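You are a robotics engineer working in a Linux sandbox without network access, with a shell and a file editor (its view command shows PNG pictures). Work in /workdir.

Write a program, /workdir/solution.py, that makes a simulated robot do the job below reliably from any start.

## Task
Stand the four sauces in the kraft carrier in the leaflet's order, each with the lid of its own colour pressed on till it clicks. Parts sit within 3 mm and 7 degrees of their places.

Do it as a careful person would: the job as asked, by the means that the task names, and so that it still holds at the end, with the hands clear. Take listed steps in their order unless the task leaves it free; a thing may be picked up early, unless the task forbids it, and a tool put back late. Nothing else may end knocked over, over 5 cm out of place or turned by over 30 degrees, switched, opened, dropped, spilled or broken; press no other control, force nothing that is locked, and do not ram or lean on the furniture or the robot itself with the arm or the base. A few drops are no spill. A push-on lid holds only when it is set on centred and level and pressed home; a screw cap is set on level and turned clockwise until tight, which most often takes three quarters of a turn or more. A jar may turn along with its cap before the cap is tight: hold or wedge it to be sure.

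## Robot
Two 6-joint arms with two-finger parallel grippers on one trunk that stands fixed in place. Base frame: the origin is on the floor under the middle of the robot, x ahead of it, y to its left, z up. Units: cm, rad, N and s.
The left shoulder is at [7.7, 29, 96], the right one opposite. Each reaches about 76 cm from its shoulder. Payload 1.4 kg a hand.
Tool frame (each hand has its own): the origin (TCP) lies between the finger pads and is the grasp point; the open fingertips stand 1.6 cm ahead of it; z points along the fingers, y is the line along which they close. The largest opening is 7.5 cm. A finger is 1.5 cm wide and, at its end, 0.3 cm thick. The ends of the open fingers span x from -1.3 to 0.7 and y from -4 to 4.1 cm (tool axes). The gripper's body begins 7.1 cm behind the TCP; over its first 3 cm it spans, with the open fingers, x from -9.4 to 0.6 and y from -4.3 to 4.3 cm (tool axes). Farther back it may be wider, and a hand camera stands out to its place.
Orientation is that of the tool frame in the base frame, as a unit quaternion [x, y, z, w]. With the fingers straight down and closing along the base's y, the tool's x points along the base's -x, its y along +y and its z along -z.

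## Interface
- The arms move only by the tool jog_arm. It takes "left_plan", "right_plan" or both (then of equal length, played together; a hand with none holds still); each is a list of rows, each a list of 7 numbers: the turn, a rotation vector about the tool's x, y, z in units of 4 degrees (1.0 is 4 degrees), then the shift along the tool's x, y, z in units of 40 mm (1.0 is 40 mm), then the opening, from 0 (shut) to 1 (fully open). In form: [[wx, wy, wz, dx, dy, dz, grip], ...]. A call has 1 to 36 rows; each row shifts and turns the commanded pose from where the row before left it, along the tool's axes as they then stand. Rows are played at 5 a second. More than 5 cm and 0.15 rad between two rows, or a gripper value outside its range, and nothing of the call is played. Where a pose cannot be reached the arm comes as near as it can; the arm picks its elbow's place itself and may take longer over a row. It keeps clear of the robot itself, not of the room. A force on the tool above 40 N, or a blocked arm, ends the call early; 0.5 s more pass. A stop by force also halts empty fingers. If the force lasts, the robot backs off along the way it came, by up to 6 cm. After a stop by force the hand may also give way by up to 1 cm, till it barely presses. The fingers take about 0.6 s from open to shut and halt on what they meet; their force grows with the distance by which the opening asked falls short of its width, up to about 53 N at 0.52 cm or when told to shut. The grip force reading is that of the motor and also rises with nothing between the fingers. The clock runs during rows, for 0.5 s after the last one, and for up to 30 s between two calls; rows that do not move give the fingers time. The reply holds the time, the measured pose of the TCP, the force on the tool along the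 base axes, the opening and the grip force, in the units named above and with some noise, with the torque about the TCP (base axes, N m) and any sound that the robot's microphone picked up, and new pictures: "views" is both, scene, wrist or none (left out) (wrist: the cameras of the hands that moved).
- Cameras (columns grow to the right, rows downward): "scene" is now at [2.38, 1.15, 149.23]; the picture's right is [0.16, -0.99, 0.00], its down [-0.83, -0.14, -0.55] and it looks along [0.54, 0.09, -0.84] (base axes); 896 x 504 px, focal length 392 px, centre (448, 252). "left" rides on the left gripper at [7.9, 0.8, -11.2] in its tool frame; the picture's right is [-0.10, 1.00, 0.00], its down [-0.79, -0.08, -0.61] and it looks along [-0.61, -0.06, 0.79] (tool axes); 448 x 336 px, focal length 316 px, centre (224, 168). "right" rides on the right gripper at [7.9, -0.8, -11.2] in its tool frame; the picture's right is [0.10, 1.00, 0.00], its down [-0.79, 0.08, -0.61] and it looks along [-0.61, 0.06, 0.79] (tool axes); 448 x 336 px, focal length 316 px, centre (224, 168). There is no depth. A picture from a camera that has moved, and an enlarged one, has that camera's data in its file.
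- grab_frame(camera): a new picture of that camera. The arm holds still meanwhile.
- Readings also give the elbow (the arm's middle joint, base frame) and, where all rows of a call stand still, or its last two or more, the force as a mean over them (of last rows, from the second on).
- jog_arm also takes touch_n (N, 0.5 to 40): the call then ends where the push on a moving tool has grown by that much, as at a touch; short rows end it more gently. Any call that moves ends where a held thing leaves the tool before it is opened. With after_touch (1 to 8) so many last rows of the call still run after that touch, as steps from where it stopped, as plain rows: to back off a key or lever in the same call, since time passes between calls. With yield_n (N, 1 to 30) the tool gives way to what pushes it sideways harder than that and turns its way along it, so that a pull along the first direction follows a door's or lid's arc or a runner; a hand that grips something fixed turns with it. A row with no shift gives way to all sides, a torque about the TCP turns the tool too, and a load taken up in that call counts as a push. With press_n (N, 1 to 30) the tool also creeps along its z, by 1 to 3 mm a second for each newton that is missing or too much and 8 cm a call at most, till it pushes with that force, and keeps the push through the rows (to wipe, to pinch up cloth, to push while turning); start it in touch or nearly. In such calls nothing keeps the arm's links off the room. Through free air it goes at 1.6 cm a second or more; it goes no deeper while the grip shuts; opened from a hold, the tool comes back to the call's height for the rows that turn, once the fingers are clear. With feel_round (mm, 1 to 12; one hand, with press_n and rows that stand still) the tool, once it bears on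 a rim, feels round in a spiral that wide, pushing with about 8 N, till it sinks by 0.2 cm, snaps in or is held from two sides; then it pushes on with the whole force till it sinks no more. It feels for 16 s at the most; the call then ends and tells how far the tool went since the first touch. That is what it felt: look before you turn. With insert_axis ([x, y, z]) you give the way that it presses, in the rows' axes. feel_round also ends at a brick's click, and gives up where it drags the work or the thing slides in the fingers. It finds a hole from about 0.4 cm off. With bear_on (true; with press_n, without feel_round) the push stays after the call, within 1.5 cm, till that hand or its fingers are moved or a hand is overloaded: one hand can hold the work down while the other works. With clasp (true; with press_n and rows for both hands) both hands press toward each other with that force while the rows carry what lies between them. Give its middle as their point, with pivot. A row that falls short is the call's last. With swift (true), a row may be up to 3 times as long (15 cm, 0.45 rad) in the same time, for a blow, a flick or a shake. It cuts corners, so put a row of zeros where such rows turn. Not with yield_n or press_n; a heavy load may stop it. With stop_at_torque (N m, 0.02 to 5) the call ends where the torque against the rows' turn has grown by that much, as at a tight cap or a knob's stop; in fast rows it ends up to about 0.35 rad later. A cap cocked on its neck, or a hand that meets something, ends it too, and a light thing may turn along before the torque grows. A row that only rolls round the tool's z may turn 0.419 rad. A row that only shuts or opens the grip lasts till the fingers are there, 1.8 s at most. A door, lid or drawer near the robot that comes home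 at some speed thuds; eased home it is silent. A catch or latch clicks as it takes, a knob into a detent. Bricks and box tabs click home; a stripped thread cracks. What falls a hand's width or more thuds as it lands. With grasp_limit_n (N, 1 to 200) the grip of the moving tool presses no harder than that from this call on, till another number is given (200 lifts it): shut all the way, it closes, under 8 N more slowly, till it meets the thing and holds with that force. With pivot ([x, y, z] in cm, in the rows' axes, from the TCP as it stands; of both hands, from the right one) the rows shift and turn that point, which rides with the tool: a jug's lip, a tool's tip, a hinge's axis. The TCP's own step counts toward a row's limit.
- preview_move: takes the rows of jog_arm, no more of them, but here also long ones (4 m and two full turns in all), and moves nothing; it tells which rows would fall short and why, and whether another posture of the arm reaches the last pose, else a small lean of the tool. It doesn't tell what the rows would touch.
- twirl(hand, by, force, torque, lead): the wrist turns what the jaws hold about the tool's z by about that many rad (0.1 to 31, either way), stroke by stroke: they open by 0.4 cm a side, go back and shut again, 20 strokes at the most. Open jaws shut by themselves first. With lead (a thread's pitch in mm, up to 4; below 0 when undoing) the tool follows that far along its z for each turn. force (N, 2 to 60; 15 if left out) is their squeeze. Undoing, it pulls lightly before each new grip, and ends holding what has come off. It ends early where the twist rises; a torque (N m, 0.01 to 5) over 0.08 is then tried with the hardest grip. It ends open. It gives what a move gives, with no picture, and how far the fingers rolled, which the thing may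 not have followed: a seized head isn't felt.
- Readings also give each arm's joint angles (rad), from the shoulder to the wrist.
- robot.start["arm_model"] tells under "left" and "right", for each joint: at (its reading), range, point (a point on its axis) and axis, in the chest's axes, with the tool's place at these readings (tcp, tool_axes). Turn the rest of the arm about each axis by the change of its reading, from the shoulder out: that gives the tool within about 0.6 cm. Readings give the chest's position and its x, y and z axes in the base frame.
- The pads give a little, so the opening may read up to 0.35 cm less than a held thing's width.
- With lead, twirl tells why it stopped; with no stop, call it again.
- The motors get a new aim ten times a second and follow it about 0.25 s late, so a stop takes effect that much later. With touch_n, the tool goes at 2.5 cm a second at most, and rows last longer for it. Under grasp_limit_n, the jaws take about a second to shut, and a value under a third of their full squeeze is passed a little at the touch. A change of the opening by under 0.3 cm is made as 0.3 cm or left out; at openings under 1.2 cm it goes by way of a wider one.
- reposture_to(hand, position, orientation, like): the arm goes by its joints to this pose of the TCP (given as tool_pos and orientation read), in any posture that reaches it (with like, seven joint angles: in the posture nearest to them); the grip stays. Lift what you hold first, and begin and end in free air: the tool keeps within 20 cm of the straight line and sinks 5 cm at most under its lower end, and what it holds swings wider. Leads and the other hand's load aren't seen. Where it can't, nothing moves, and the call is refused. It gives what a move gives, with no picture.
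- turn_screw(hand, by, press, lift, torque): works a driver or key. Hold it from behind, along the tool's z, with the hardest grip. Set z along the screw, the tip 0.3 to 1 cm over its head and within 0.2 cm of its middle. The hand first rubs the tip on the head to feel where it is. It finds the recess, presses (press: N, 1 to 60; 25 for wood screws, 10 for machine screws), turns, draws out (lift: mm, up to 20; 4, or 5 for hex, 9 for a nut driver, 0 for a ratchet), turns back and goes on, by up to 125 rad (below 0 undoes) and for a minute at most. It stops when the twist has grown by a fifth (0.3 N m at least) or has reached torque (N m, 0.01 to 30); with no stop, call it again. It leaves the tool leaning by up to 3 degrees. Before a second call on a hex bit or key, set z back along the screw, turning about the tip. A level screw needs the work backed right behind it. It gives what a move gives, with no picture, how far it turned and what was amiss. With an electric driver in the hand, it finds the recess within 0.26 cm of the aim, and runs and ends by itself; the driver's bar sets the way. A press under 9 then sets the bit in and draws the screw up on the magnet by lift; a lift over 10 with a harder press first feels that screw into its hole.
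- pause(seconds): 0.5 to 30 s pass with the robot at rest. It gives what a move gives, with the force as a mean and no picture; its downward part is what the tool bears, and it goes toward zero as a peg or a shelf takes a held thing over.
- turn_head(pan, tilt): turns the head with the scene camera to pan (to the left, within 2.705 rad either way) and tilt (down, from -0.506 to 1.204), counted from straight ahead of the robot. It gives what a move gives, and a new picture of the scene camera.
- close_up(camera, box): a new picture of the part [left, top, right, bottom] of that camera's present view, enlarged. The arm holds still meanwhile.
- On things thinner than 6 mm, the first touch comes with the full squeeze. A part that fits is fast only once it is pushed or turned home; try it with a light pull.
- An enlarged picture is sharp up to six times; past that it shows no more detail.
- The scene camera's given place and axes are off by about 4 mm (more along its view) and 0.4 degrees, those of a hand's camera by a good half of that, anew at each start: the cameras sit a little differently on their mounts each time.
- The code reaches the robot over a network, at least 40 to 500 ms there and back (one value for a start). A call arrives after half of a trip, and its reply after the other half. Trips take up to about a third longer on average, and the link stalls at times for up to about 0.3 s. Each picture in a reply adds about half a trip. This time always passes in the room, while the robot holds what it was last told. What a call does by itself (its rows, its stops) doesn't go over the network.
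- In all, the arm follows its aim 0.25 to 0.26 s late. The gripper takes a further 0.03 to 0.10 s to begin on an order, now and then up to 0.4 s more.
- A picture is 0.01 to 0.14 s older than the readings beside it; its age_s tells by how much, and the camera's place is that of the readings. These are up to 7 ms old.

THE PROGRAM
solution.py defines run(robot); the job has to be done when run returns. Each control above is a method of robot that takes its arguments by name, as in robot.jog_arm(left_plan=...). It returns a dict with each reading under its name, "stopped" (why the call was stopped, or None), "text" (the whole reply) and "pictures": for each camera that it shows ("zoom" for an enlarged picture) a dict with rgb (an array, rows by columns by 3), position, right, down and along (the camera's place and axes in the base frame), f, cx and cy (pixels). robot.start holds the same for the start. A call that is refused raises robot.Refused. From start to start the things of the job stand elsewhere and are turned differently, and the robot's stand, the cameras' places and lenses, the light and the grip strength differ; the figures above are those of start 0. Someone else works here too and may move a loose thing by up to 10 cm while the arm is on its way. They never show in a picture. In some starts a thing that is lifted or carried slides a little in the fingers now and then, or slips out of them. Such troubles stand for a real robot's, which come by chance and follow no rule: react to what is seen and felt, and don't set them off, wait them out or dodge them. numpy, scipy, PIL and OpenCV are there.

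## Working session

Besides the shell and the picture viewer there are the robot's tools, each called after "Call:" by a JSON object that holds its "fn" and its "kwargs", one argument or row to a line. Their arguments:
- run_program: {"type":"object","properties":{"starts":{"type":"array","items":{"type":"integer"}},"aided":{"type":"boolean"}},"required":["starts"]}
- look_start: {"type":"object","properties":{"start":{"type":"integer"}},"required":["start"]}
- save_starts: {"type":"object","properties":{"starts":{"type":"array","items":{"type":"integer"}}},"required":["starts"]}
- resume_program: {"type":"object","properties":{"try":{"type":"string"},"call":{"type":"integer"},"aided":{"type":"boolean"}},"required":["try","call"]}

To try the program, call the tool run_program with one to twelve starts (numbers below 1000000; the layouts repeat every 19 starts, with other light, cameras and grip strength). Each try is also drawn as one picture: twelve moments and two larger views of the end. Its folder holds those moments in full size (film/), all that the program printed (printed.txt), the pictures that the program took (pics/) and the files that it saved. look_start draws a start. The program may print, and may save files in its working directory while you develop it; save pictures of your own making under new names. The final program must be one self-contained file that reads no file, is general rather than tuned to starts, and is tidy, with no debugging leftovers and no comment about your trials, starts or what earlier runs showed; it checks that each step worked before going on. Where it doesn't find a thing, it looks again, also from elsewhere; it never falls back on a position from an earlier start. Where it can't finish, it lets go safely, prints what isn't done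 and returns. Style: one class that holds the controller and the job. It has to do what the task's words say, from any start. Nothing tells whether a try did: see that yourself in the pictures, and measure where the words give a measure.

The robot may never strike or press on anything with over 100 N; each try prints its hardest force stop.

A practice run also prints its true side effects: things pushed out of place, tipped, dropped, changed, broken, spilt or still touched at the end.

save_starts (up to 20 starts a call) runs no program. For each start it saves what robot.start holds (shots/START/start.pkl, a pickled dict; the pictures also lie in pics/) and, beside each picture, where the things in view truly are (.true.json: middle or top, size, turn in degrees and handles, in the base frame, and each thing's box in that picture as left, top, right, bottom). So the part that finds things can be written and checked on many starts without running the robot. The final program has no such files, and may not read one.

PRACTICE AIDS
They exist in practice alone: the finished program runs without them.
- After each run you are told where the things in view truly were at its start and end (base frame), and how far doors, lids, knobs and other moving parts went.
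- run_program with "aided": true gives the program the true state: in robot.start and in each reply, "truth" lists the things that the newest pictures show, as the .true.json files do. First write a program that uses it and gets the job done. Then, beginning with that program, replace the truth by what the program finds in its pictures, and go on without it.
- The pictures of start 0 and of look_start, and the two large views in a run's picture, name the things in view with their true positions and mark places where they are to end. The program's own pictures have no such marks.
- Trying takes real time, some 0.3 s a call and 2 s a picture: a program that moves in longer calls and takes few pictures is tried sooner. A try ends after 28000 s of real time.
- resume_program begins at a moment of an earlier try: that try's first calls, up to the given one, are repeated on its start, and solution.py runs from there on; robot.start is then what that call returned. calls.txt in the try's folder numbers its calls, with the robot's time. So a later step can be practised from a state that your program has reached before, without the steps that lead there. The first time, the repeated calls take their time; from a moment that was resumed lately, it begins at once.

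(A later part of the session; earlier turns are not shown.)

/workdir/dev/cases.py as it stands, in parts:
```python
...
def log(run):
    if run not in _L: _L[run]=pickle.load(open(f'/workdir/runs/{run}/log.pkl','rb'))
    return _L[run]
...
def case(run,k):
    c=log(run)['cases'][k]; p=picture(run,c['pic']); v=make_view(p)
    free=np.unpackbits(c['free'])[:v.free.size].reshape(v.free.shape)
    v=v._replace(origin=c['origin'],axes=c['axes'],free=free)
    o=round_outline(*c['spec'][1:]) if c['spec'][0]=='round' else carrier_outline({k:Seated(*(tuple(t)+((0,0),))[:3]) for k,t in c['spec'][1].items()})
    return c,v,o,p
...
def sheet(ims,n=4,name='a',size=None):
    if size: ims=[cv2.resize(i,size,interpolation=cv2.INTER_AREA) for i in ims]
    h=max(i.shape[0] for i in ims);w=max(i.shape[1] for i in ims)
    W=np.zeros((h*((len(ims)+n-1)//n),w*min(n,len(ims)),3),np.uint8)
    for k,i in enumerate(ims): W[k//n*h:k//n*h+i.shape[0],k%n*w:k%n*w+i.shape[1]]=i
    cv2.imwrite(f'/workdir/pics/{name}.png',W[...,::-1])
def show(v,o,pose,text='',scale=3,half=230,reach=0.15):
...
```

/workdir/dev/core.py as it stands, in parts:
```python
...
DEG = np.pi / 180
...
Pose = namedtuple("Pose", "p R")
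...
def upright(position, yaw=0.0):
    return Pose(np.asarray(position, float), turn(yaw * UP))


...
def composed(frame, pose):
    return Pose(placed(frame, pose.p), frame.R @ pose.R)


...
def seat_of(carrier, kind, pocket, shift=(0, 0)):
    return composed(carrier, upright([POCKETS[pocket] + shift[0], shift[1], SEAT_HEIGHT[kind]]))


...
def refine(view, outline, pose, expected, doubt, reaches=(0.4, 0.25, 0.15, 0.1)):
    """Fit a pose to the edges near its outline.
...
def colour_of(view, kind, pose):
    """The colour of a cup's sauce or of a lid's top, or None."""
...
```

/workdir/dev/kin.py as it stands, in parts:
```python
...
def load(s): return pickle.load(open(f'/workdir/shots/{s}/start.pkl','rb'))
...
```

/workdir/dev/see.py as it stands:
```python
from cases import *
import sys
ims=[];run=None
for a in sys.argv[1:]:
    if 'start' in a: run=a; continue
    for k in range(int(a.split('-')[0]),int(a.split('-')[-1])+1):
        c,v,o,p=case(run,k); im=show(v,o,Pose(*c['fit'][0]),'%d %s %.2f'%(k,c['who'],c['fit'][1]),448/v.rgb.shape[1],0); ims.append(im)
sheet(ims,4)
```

View /workdir/pics/a.png

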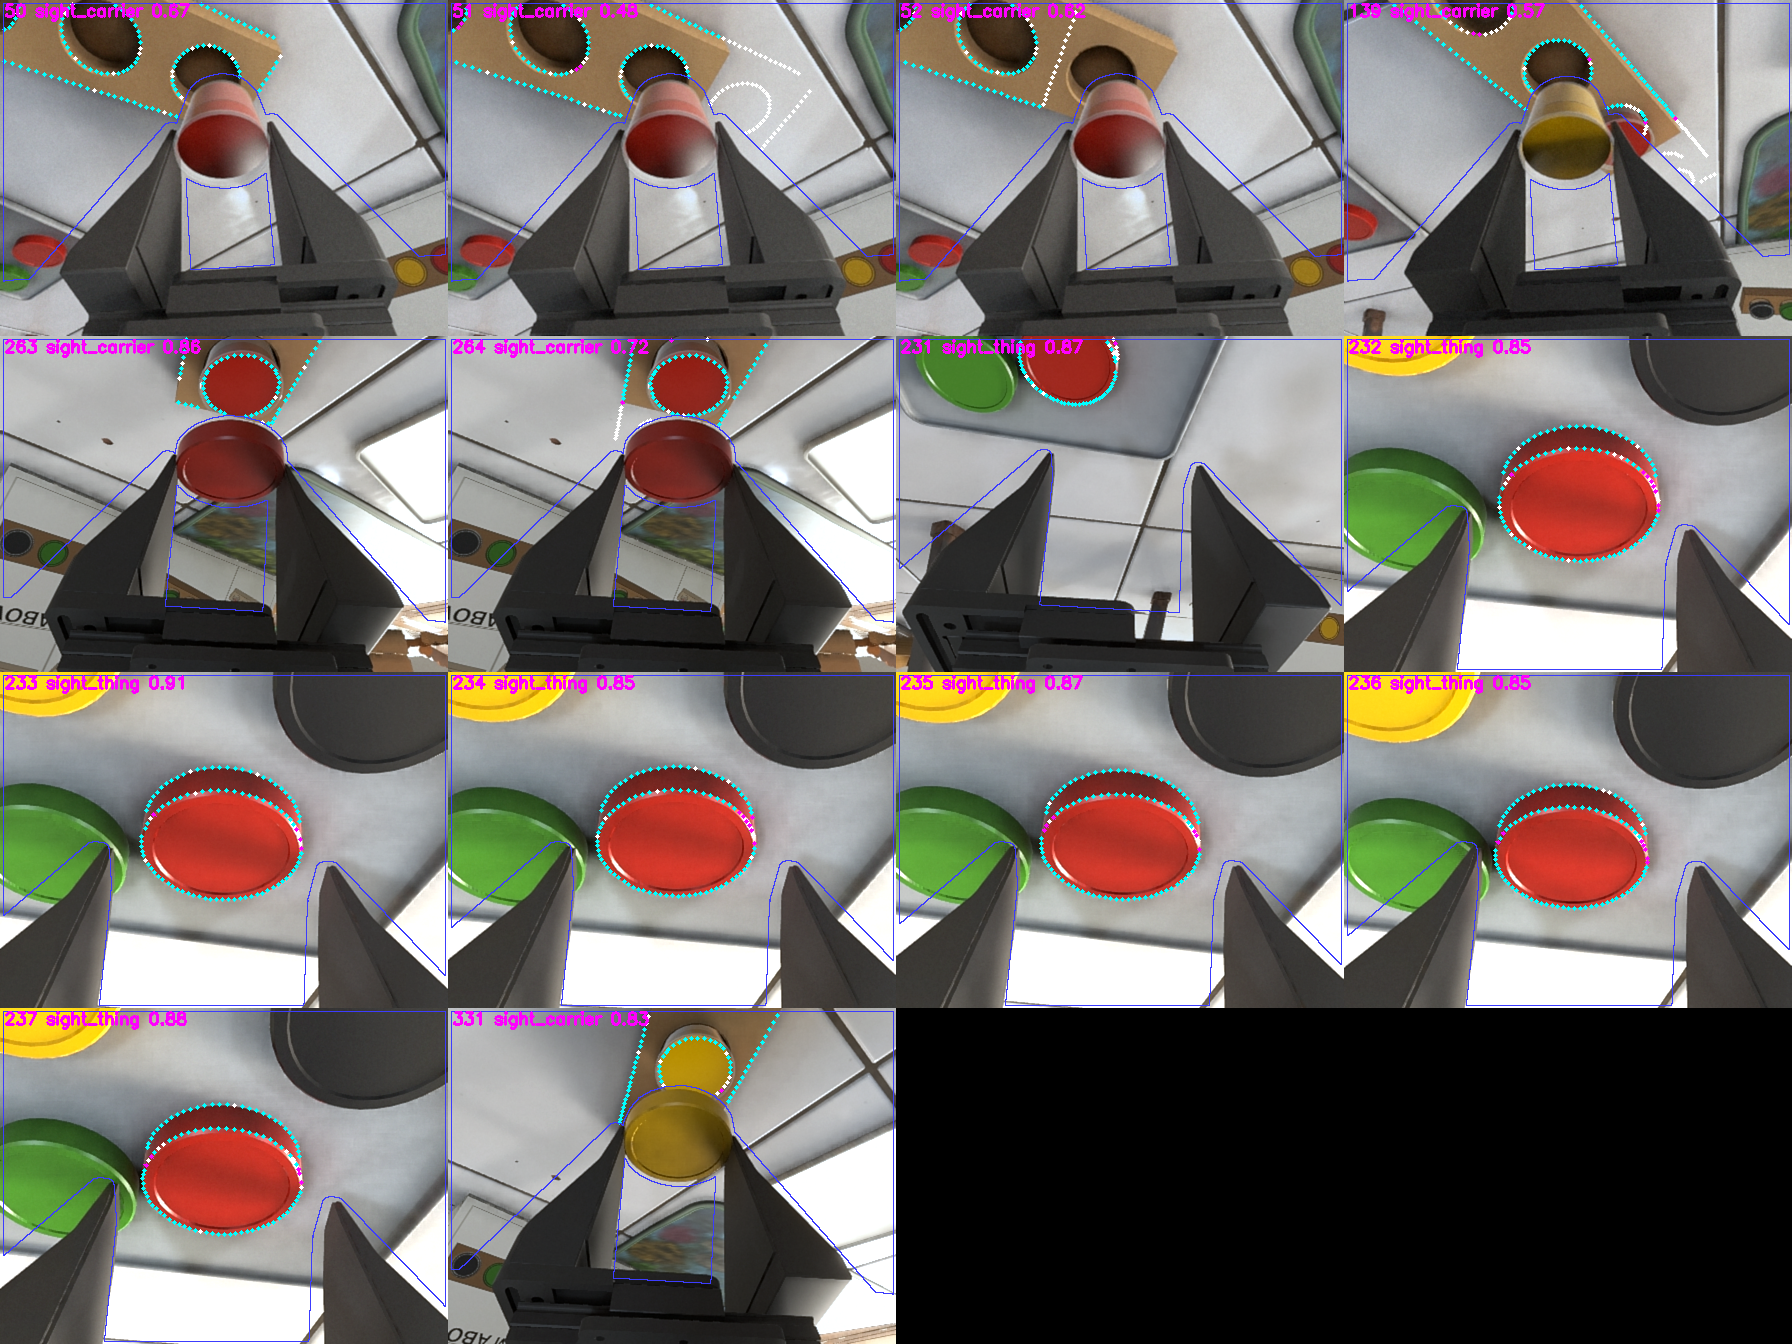

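```bash
cd /workdir/dev; cat cases.py; for s in 6 15 16 17; do echo "== $s"; grep -vE "^ *$|drive" ../runs/014_start$s/printed.txt | grep -B3 -A4 "Trouble" | grep -E "PLAN|sight|Trouble" | cut -c1-150; done; cat > t34.py <<'EOF'
import glob,pickle,numpy as np
D=[]
for d in sorted(glob.glob('/workdir/runs/01[234]_start*')):
    C=pickle.load(open(d+'/log.pkl','rb'))['cases']
    x=[(np.linalg.norm((c['fit'][0][0]-c['expected'][0])[:2]),c['fit'][1]) for c in C if c['who']=='sight_thing' and c['span']>2]
    print(d[-11:],' '.join('%.1f%s'%(a,'' if b>0.5 else '?') for a,b in x))
EOF
python3 t34.py
```

```text
from core import *
import pickle, glob
np.set_printoptions(precision=2, suppress=True, linewidth=170)
_L={}
def log(run):
    if run not in _L: _L[run]=pickle.load(open(f'/workdir/runs/{run}/log.pkl','rb'))
    return _L[run]
def picture(run,k):
    p=dict(log(run)['pics'][k]); p['rgb']=cv2.imdecode(p['rgb'],1); return p
def case(run,k):
    c=log(run)['cases'][k]; p=picture(run,c['pic']); v=make_view(p)
    free=np.unpackbits(c['free'])[:v.free.size].reshape(v.free.shape)
    v=v._replace(origin=c['origin'],axes=c['axes'],free=free)
    o=round_outline(*c['spec'][1:]) if c['spec'][0]=='round' else carrier_outline({k:Seated(*(tuple(t)+((0,0),))[:3]) for k,t in c['spec'][1].items()})
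    return c,v,o,p
def draw(v,o,pose,text='',scale=1,rgb=None,dots=True):
    im=np.clip((v.rgb[...,:3]*190 if rgb is None else rgb),0,255).astype(np.uint8)
    im=cv2.resize(im,None,fx=scale,fy=scale,interpolation=cv2.INTER_CUBIC)
    P=traced(v,o,pose)[0]
    if dots:
      for u in project(v,P[in_sight(v,P)]): cv2.circle(im,tuple(np.round((u+.5)*scale-.5).astype(int).tolist()),1,(0,255,255),-1)
    cv2.putText(im,text,(4,16),0,0.55,(255,0,255),2); return im
def sheet(ims,n=4,name='a',size=None):
    if size: ims=[cv2.resize(i,size,interpolation=cv2.INTER_AREA) for i in ims]
    h=max(i.shape[0] for i in ims);w=max(i.shape[1] for i in ims)
    W=np.zeros((h*((len(ims)+n-1)//n),w*min(n,len(ims)),3),np.uint8)
    for k,i in enumerate(ims): W[k//n*h:k//n*h+i.shape[0],k%n*w:k%n*w+i.shape[1]]=i
    cv2.imwrite(f'/workdir/pics/{name}.png',W[...,::-1])
def show(v,o,pose,text='',scale=3,half=230,reach=0.15):
    im=draw(v,o,pose,'',scale,dots=False); P,N,t=traced(v,o,pose); per=v.f/np.linalg.norm(pose.p-v.origin); px=project(v,P)
    off,sh=find_edges(v,px,N,t,max(reach*per,1.5)); g=max(0.025,0.5/per)
    for u,n,f,s,ok in zip(px,N,off,sh,in_sight(v,P)):
        if not ok: continue
        c=(0,255,255) if s and abs(f)/per<2*g else (255,0,255) if s else (255,255,255)
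        a=tuple(np.round((u+.5)*scale-.5).astype(int).tolist()); b=tuple(np.round((u+f*n*s+.5)*scale-.5).astype(int).tolist())
        cv2.circle(im,a,2,c,-1); cv2.line(im,a,b,c,1)
    im[cv2.resize(cv2.morphologyEx(v.free,cv2.MORPH_GRADIENT,np.ones((2,2))),im.shape[1::-1])>0]=(60,60,255)
    u=(project(v,pose.p)*scale).astype(int)
    if half: im=np.pad(im,((half,half),(half,half),(0,0)))[u[1]:u[1]+2*half,u[0]:u[0]+2*half].copy()
    cv2.putText(im,text,(4,16),0,0.55,(255,0,255),2); return im
== 6
PLAN cup left lean 15 [0, -30] [51.4  23.53 79.85] [37.79 -8.93 79.7 ]
 [98] sight_thing c76 share 0.92 seen 1.00 dp [-0.27  0.23  0.24] dw [ 1.14 -0.15  0.  ]
 [99] sight_thing c78 share 0.11 seen 1.00 dp [-0.06  0.34 -0.06] dw [0.01 0.02 0.  ]
Trouble: the green cup is not where it was
PLAN cup left lean 15 [0, -30] [49.44 18.08 79.83] [37.79 -8.93 79.7 ]
== 15
PLAN cup left lean 20 [0, 0] [39.54 12.77 79.86] [45.99 -3.56 79.7 ]
 [40] sight_thing c25 share 0.00 seen 1.00 dp [0. 0. 0.] dw [0. 0. 0.]
Trouble: the red cup is not where it was
PLAN cup left lean 20 [0, 0] [36.45 17.87 79.68] [45.9  -3.55 79.7 ]
== 16
PLAN cup left lean 10 [0, 0] [33.79 19.11 79.66] [39.07  1.9  79.7 ]
 [69] sight_thing c49 share 0.97 seen 1.00 dp [ 0.52 -0.22  0.52] dw [ 1.42 -2.17  0.  ]
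 [70] sight_thing c51 share 0.00 seen 1.00 dp [0. 0. 0.] dw [0. 0. 0.]
Trouble: the yellow cup is not where it was
PLAN cup left lean 10 [0, 0] [41.38 17.97 79.57] [39.06  1.82 79.7 ]
== 17
 [85] sight_thing c55 share 0.72 seen 1.00 dp [-0.11  0.04  0.14] dw [-0.28  0.19  0.  ]
 [86] sight_thing c57 share 0.58 seen 1.00 dp [-0.04  0.02  0.02] dw [ 0.23 -0.01 -0.  ]
Trouble: the yellow cup is not where it was
PLAN cup left lean 20 [0, 45] [40.86 10.36 79.64] [43.35 -6.69 79.7 ]
 [103] sight_thing c68 share 0.71 seen 1.00 dp [-0.09  0.05  0.13] dw [-0.2  0.2  0. ]
 [104] sight_thing c70 share 0.54 seen 1.00 dp [-0.05  0.06 -0.02] dw [ 0.3   0.11 -0.  ]
Trouble: the yellow cup is not where it was
PLAN cup right lean 20 [0, 0] [41.1  10.14 79.65] [43.59 -6.91 79.7 ]
/012_start2 1.2 1.1 1.3 1.3 0.3 0.4 0.5 0.0 0.2 0.2
/012_start3 1.3 0.3 1.2 1.3 1.0 1.4 1.2 1.0
/012_start4 1.2 1.1 0.0? 1.1 1.6 1.8 1.6 1.4 2.0
/012_start5 0.6 0.7 0.8 0.7 0.8
/012_start8 0.6 0.5 0.8 0.8 0.7 1.0 1.0 0.8
/012_start9 0.7 2.5 0.4 0.5 0.8 1.2 1.0 0.7
013_start10 1.3 1.4 1.0 1.0 1.0 1.0 0.9 1.0
013_start11 0.4 0.3 0.3 0.2 1.3 1.6 1.4 1.6
013_start12 1.1 1.3 1.1 1.1 1.1 1.0 1.0 1.2 1.3
/013_start5 0.6 0.6 0.6 0.5 0.7 0.6 0.6 0.5
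/013_start6 5.2 0.2 0.2 0.5 0.4 0.4 0.3 0.3 0.3 0.3
014_start14 1.5 1.5 1.4 1.7 1.8 1.3 1.1 3.4 1.0 0.6 2.3 0.9 1.0 0.7 0.3
014_start15 0.0? 0.3 0.4 0.4 0.4 1.2 1.1 1.1 1.1
014_start16 0.5 0.6 0.5 0.4 0.5 0.3 0.2 0.2 0.3
014_start17 0.7 0.7 0.8 1.4 0.5 0.6 0.4 0.6 0.5 0.3
014_start18 0.7 0.7 0.7 0.7 0.6 0.8 0.6 0.8
/014_start6 0.3 0.3 0.4 0.2 0.2 0.5 0.6 0.6 0.7
```

```bash
cd /workdir/dev; python3 see.py 014_start17 84-86 104 
```

```text
(no output)
```

View /workdir/pics/a.png

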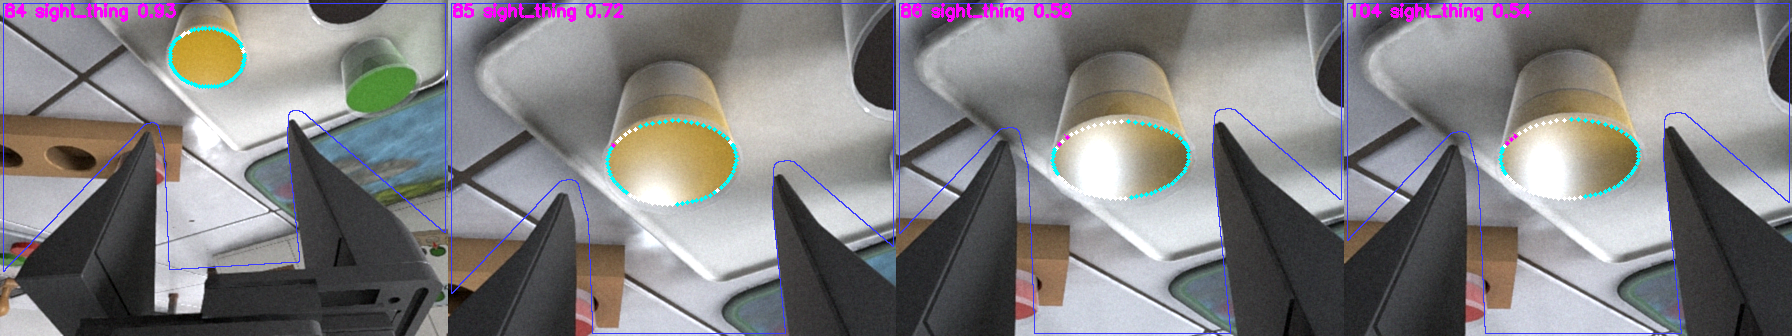

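```bash
cd /workdir/dev; grep -vE "^ *$" ../runs/014_start15/printed.txt | grep -B14 -A14 "SLID " | cut -c1-150; cat > t35.py <<'EOF'
from cases import *
from multiprocessing import Pool
def one(run):
    out=[]
    C=log(run)['cases']
    for k,c in enumerate(C):
        if c['who']=='sight_carrier' and c['span']>2:
            c,v,o,p=case(run,k); pose=Pose(*c['fit'][0]); sh,se=c['fit'][1:]
            riv=[C[k+1]['fit'],C[k+2]['fit']]
            cont=c['spec'][1]
            cols=[(t[1],colour_of(v,t[0],seat_of(pose,t[0],i))) for i,t in cont.items()]
            rcols=[[(t[1],colour_of(v,t[0],seat_of(Pose(*r[0]),t[0],i))) for i,t in cont.items()] for r in riv]
            wrong=lambda cs: any(b not in (None,a) for a,b in cs)
            out.append((run,k,sh,se,[(r[1],r[2]) for r in riv],wrong(cols),[wrong(x) for x in rcols],len(cont),cols))
    return out
runs=[d.split('/')[-1] for d in sorted(glob.glob('/workdir/runs/01[234]_start*'))]
with Pool(8) as P: R=sum(P.map(one,runs),[])
print(len(R))
for b in (0,0.3,0.4,0.5,0.6):
    m=np.array([se*(sh-b)-max(e*(s-b) for s,e in riv if e>0.02) for _,_,sh,se,riv,*_ in R])
    print(b,(m<0).sum(),np.sort(m)[:8].round(3))
m=np.array([sh-max(s for s,e in riv) for _,_,sh,se,riv,*_ in R]); print('share',(m<0).sum(),np.sort(m)[:8].round(3))
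print('wrong colour',[(r[0],r[1],r[8]) for r in R if r[5]])
print('rivals caught by colour',np.mean([w for r in R if r[7]==4 for w,(s,e) in zip(r[6],r[4]) if s>0.45]), sum(1 for r in R if r[7]==4 for (s,e) in r[4] if s>0.45))
print(np.sort([r[2] for r in R])[:10])
EOF
python3 t35.py
```

```text
PLAN lid right lean 10 [0, 0] [ 37.52 -33.59  76.46] [27.68 -6.25 78.9 ]
   drive 220 dq [  2   3 -13  -1   1   0] dp [ 0.48 -0.01  0.2 ]
 [259] sight_thing c221 share 0.61 seen 0.77 dp [-0.94 -0.57 -0.04] dw [ 1.55  1.56 -0.  ]
   drive 222 dq [-1 -6  0 -1  0  1] dp [ 0.1  -0.04  0.17]
 [260] sight_thing c223 share 0.72 seen 1.00 dp [-0.07  0.22  0.02] dw [-0.53 -0.73  0.  ]
   drive 224 dq [-1  1  0  2 -1 -5] dp [-0.08 -0.02 -0.04]
   nudge 1 [ 0.21 -0.29  2.65] -> [-0.08 -0.02  2.63]
   drive 225 dq [-3 -5 -2  6 -3 -2] dp [ 0.02 -0.06  0.19]
 [261] sight_thing c226 share 0.81 seen 1.00 dp [-0.01  0.04  0.05] dw [-1.04 -0.12  0.  ]
   grip right 0 28 -> 4.92 26.0
 [262] ~sight_held c228 share 0.85 seen 1.00 dp [ 0.03 -0.08  0.05] dw [-0.55 -0.2  -0.  ]
   drive 229 dq [ 1 -4  4  0  2  2] dp [-0.08  0.02  0.03]
   drive 230 dq [-4  2 11 -4 -3 -1] dp [-0.14 -0.26 -0.28]
 [264] ~sight_held c231 share 0.46 seen 1.00 dp [ 0.  0. -0.] dw [0.55 1.13 0.  ]
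   SLID [ 0.17  0.04 -0.29] [-0.11  3.71 -0.27]
 [270] ~sight_carrier c231 share 0.75 seen 0.56 dp [-0.4  -0.41 -0.09] dw [-0.49  0.41 -1.4 ]
 [271] sight_carrier c231 share 0.76 seen 0.56 dp [-0.44 -0.43 -0.04] dw [-0.41  0.7  -1.32]
 [272] ~sight_carrier c231 share 0.47 seen 0.55 dp [-0.46 -0.15  0.36] dw [0.55 1.52 0.28]
 [273] ~sight_carrier c231 share 0.50 seen 0.51 dp [-0.01  0.03 -0.09] dw [-0.05 -0.56 -0.14]
   off [ 0.09 -0.22  5.39] lean 3.4 F [-4.5, -4.7, -0.8]
   drive 232 dq [-2  2  2  1 -2 -4] dp [-0.06 -0.14 -0.11]
 [274] ~sight_held c233 share 0.66 seen 1.00 dp [ 0.06 -0.01 -0.03] dw [ 0.09 -0.73  0.  ]
 [280] ~sight_carrier c233 share 0.84 seen 0.28 dp [0.06 0.1  0.14] dw [ 0.13 -0.31  0.11]
   off [-0.06 -0.23  1.36] lean 0.3 F [0.9, -0.7, 2.5]
   drive 234 dq [1 0 0 6 4 2] dp [-0.09 -0.12 -0.03]
   drive 235 dq [0 1 0 5 2 0] dp [-0.09 -0.12 -0.03]
   drive 236 dq [ 0  2  2 -5 -3  0] dp [-0.02  0.05 -0.08]
   drive 237 dq [ 1  0  1 -1  1  0] dp [-0.02 -0.   -0.03]
   nudge 4 [-0.06 -0.23  1.36] -> [-0.02 -0.    1.23]multiprocessing.pool.RemoteTraceback: 
"""
Traceback (most recent call last):
  File "/workdir/dev/t35.py", line 9, in one
    riv=[C[k+1]['fit'],C[k+2]['fit']]
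         ~^^^^^
IndexError: list index out of range
"""

The above exception was the direct cause of the following exception:

Traceback (most recent call last):
  File "/workdir/dev/t35.py", line 17, in <module>
    with Pool(8) as P: R=sum(P.map(one,runs),[])
                             ~~~~~^^^^^^^^^^
IndexError: list index out of range
```

```bash
cd /workdir/dev; python3 - <<'EOF'
s=open('t35.py').read()
s=s.replace("riv=[C[k+1]['fit'],C[k+2]['fit']]","riv=[refine(v,o,q,q,(2,2,4*DEG,5*DEG)) for q in (composed(pose,upright([d,0,0])) for d in (-6.2,6.2))]\n            if sh<0.45: continue")
s=s.replace("if e>0.02) for","if e>0.02 or 1) for")
open('t35.py','w').write(s)
EOF
python3 t35.py; python3 - <<'EOF'
from cases import *
ims=[]
for k in (262,264,265,266,274):
    c,v,o,p=case('014_start15',k); ims.append(show(v,o,Pose(*c['fit'][0]),'%d %s %.2f'%(k,c['who'],c['fit'][1]),2.2*448/v.rgb.shape[1],170))
sheet(ims,5)
EOF
```

```text
160
0 11 [-0.02 -0.01 -0.01 -0.01 -0.01 -0.   -0.   -0.  ]
0.3 2 [-0.01 -0.    0.01  0.01  0.02  0.02  0.02  0.02]
0.4 2 [-0.01 -0.01  0.01  0.01  0.02  0.02  0.03  0.03]
0.5 2 [-0.02 -0.01  0.01  0.01  0.01  0.01  0.02  0.02]
0.6 5 [-0.02 -0.01 -0.01 -0.01 -0.01  0.    0.01  0.01]
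share 9 [-0.18 -0.16 -0.12 -0.07 -0.06 -0.05 -0.05 -0.04]
wrong colour []
rivals caught by colour 0.9418604651162791 86
[0.61 0.61 0.63 0.63 0.64 0.64 0.64 0.64 0.65 0.66]
```

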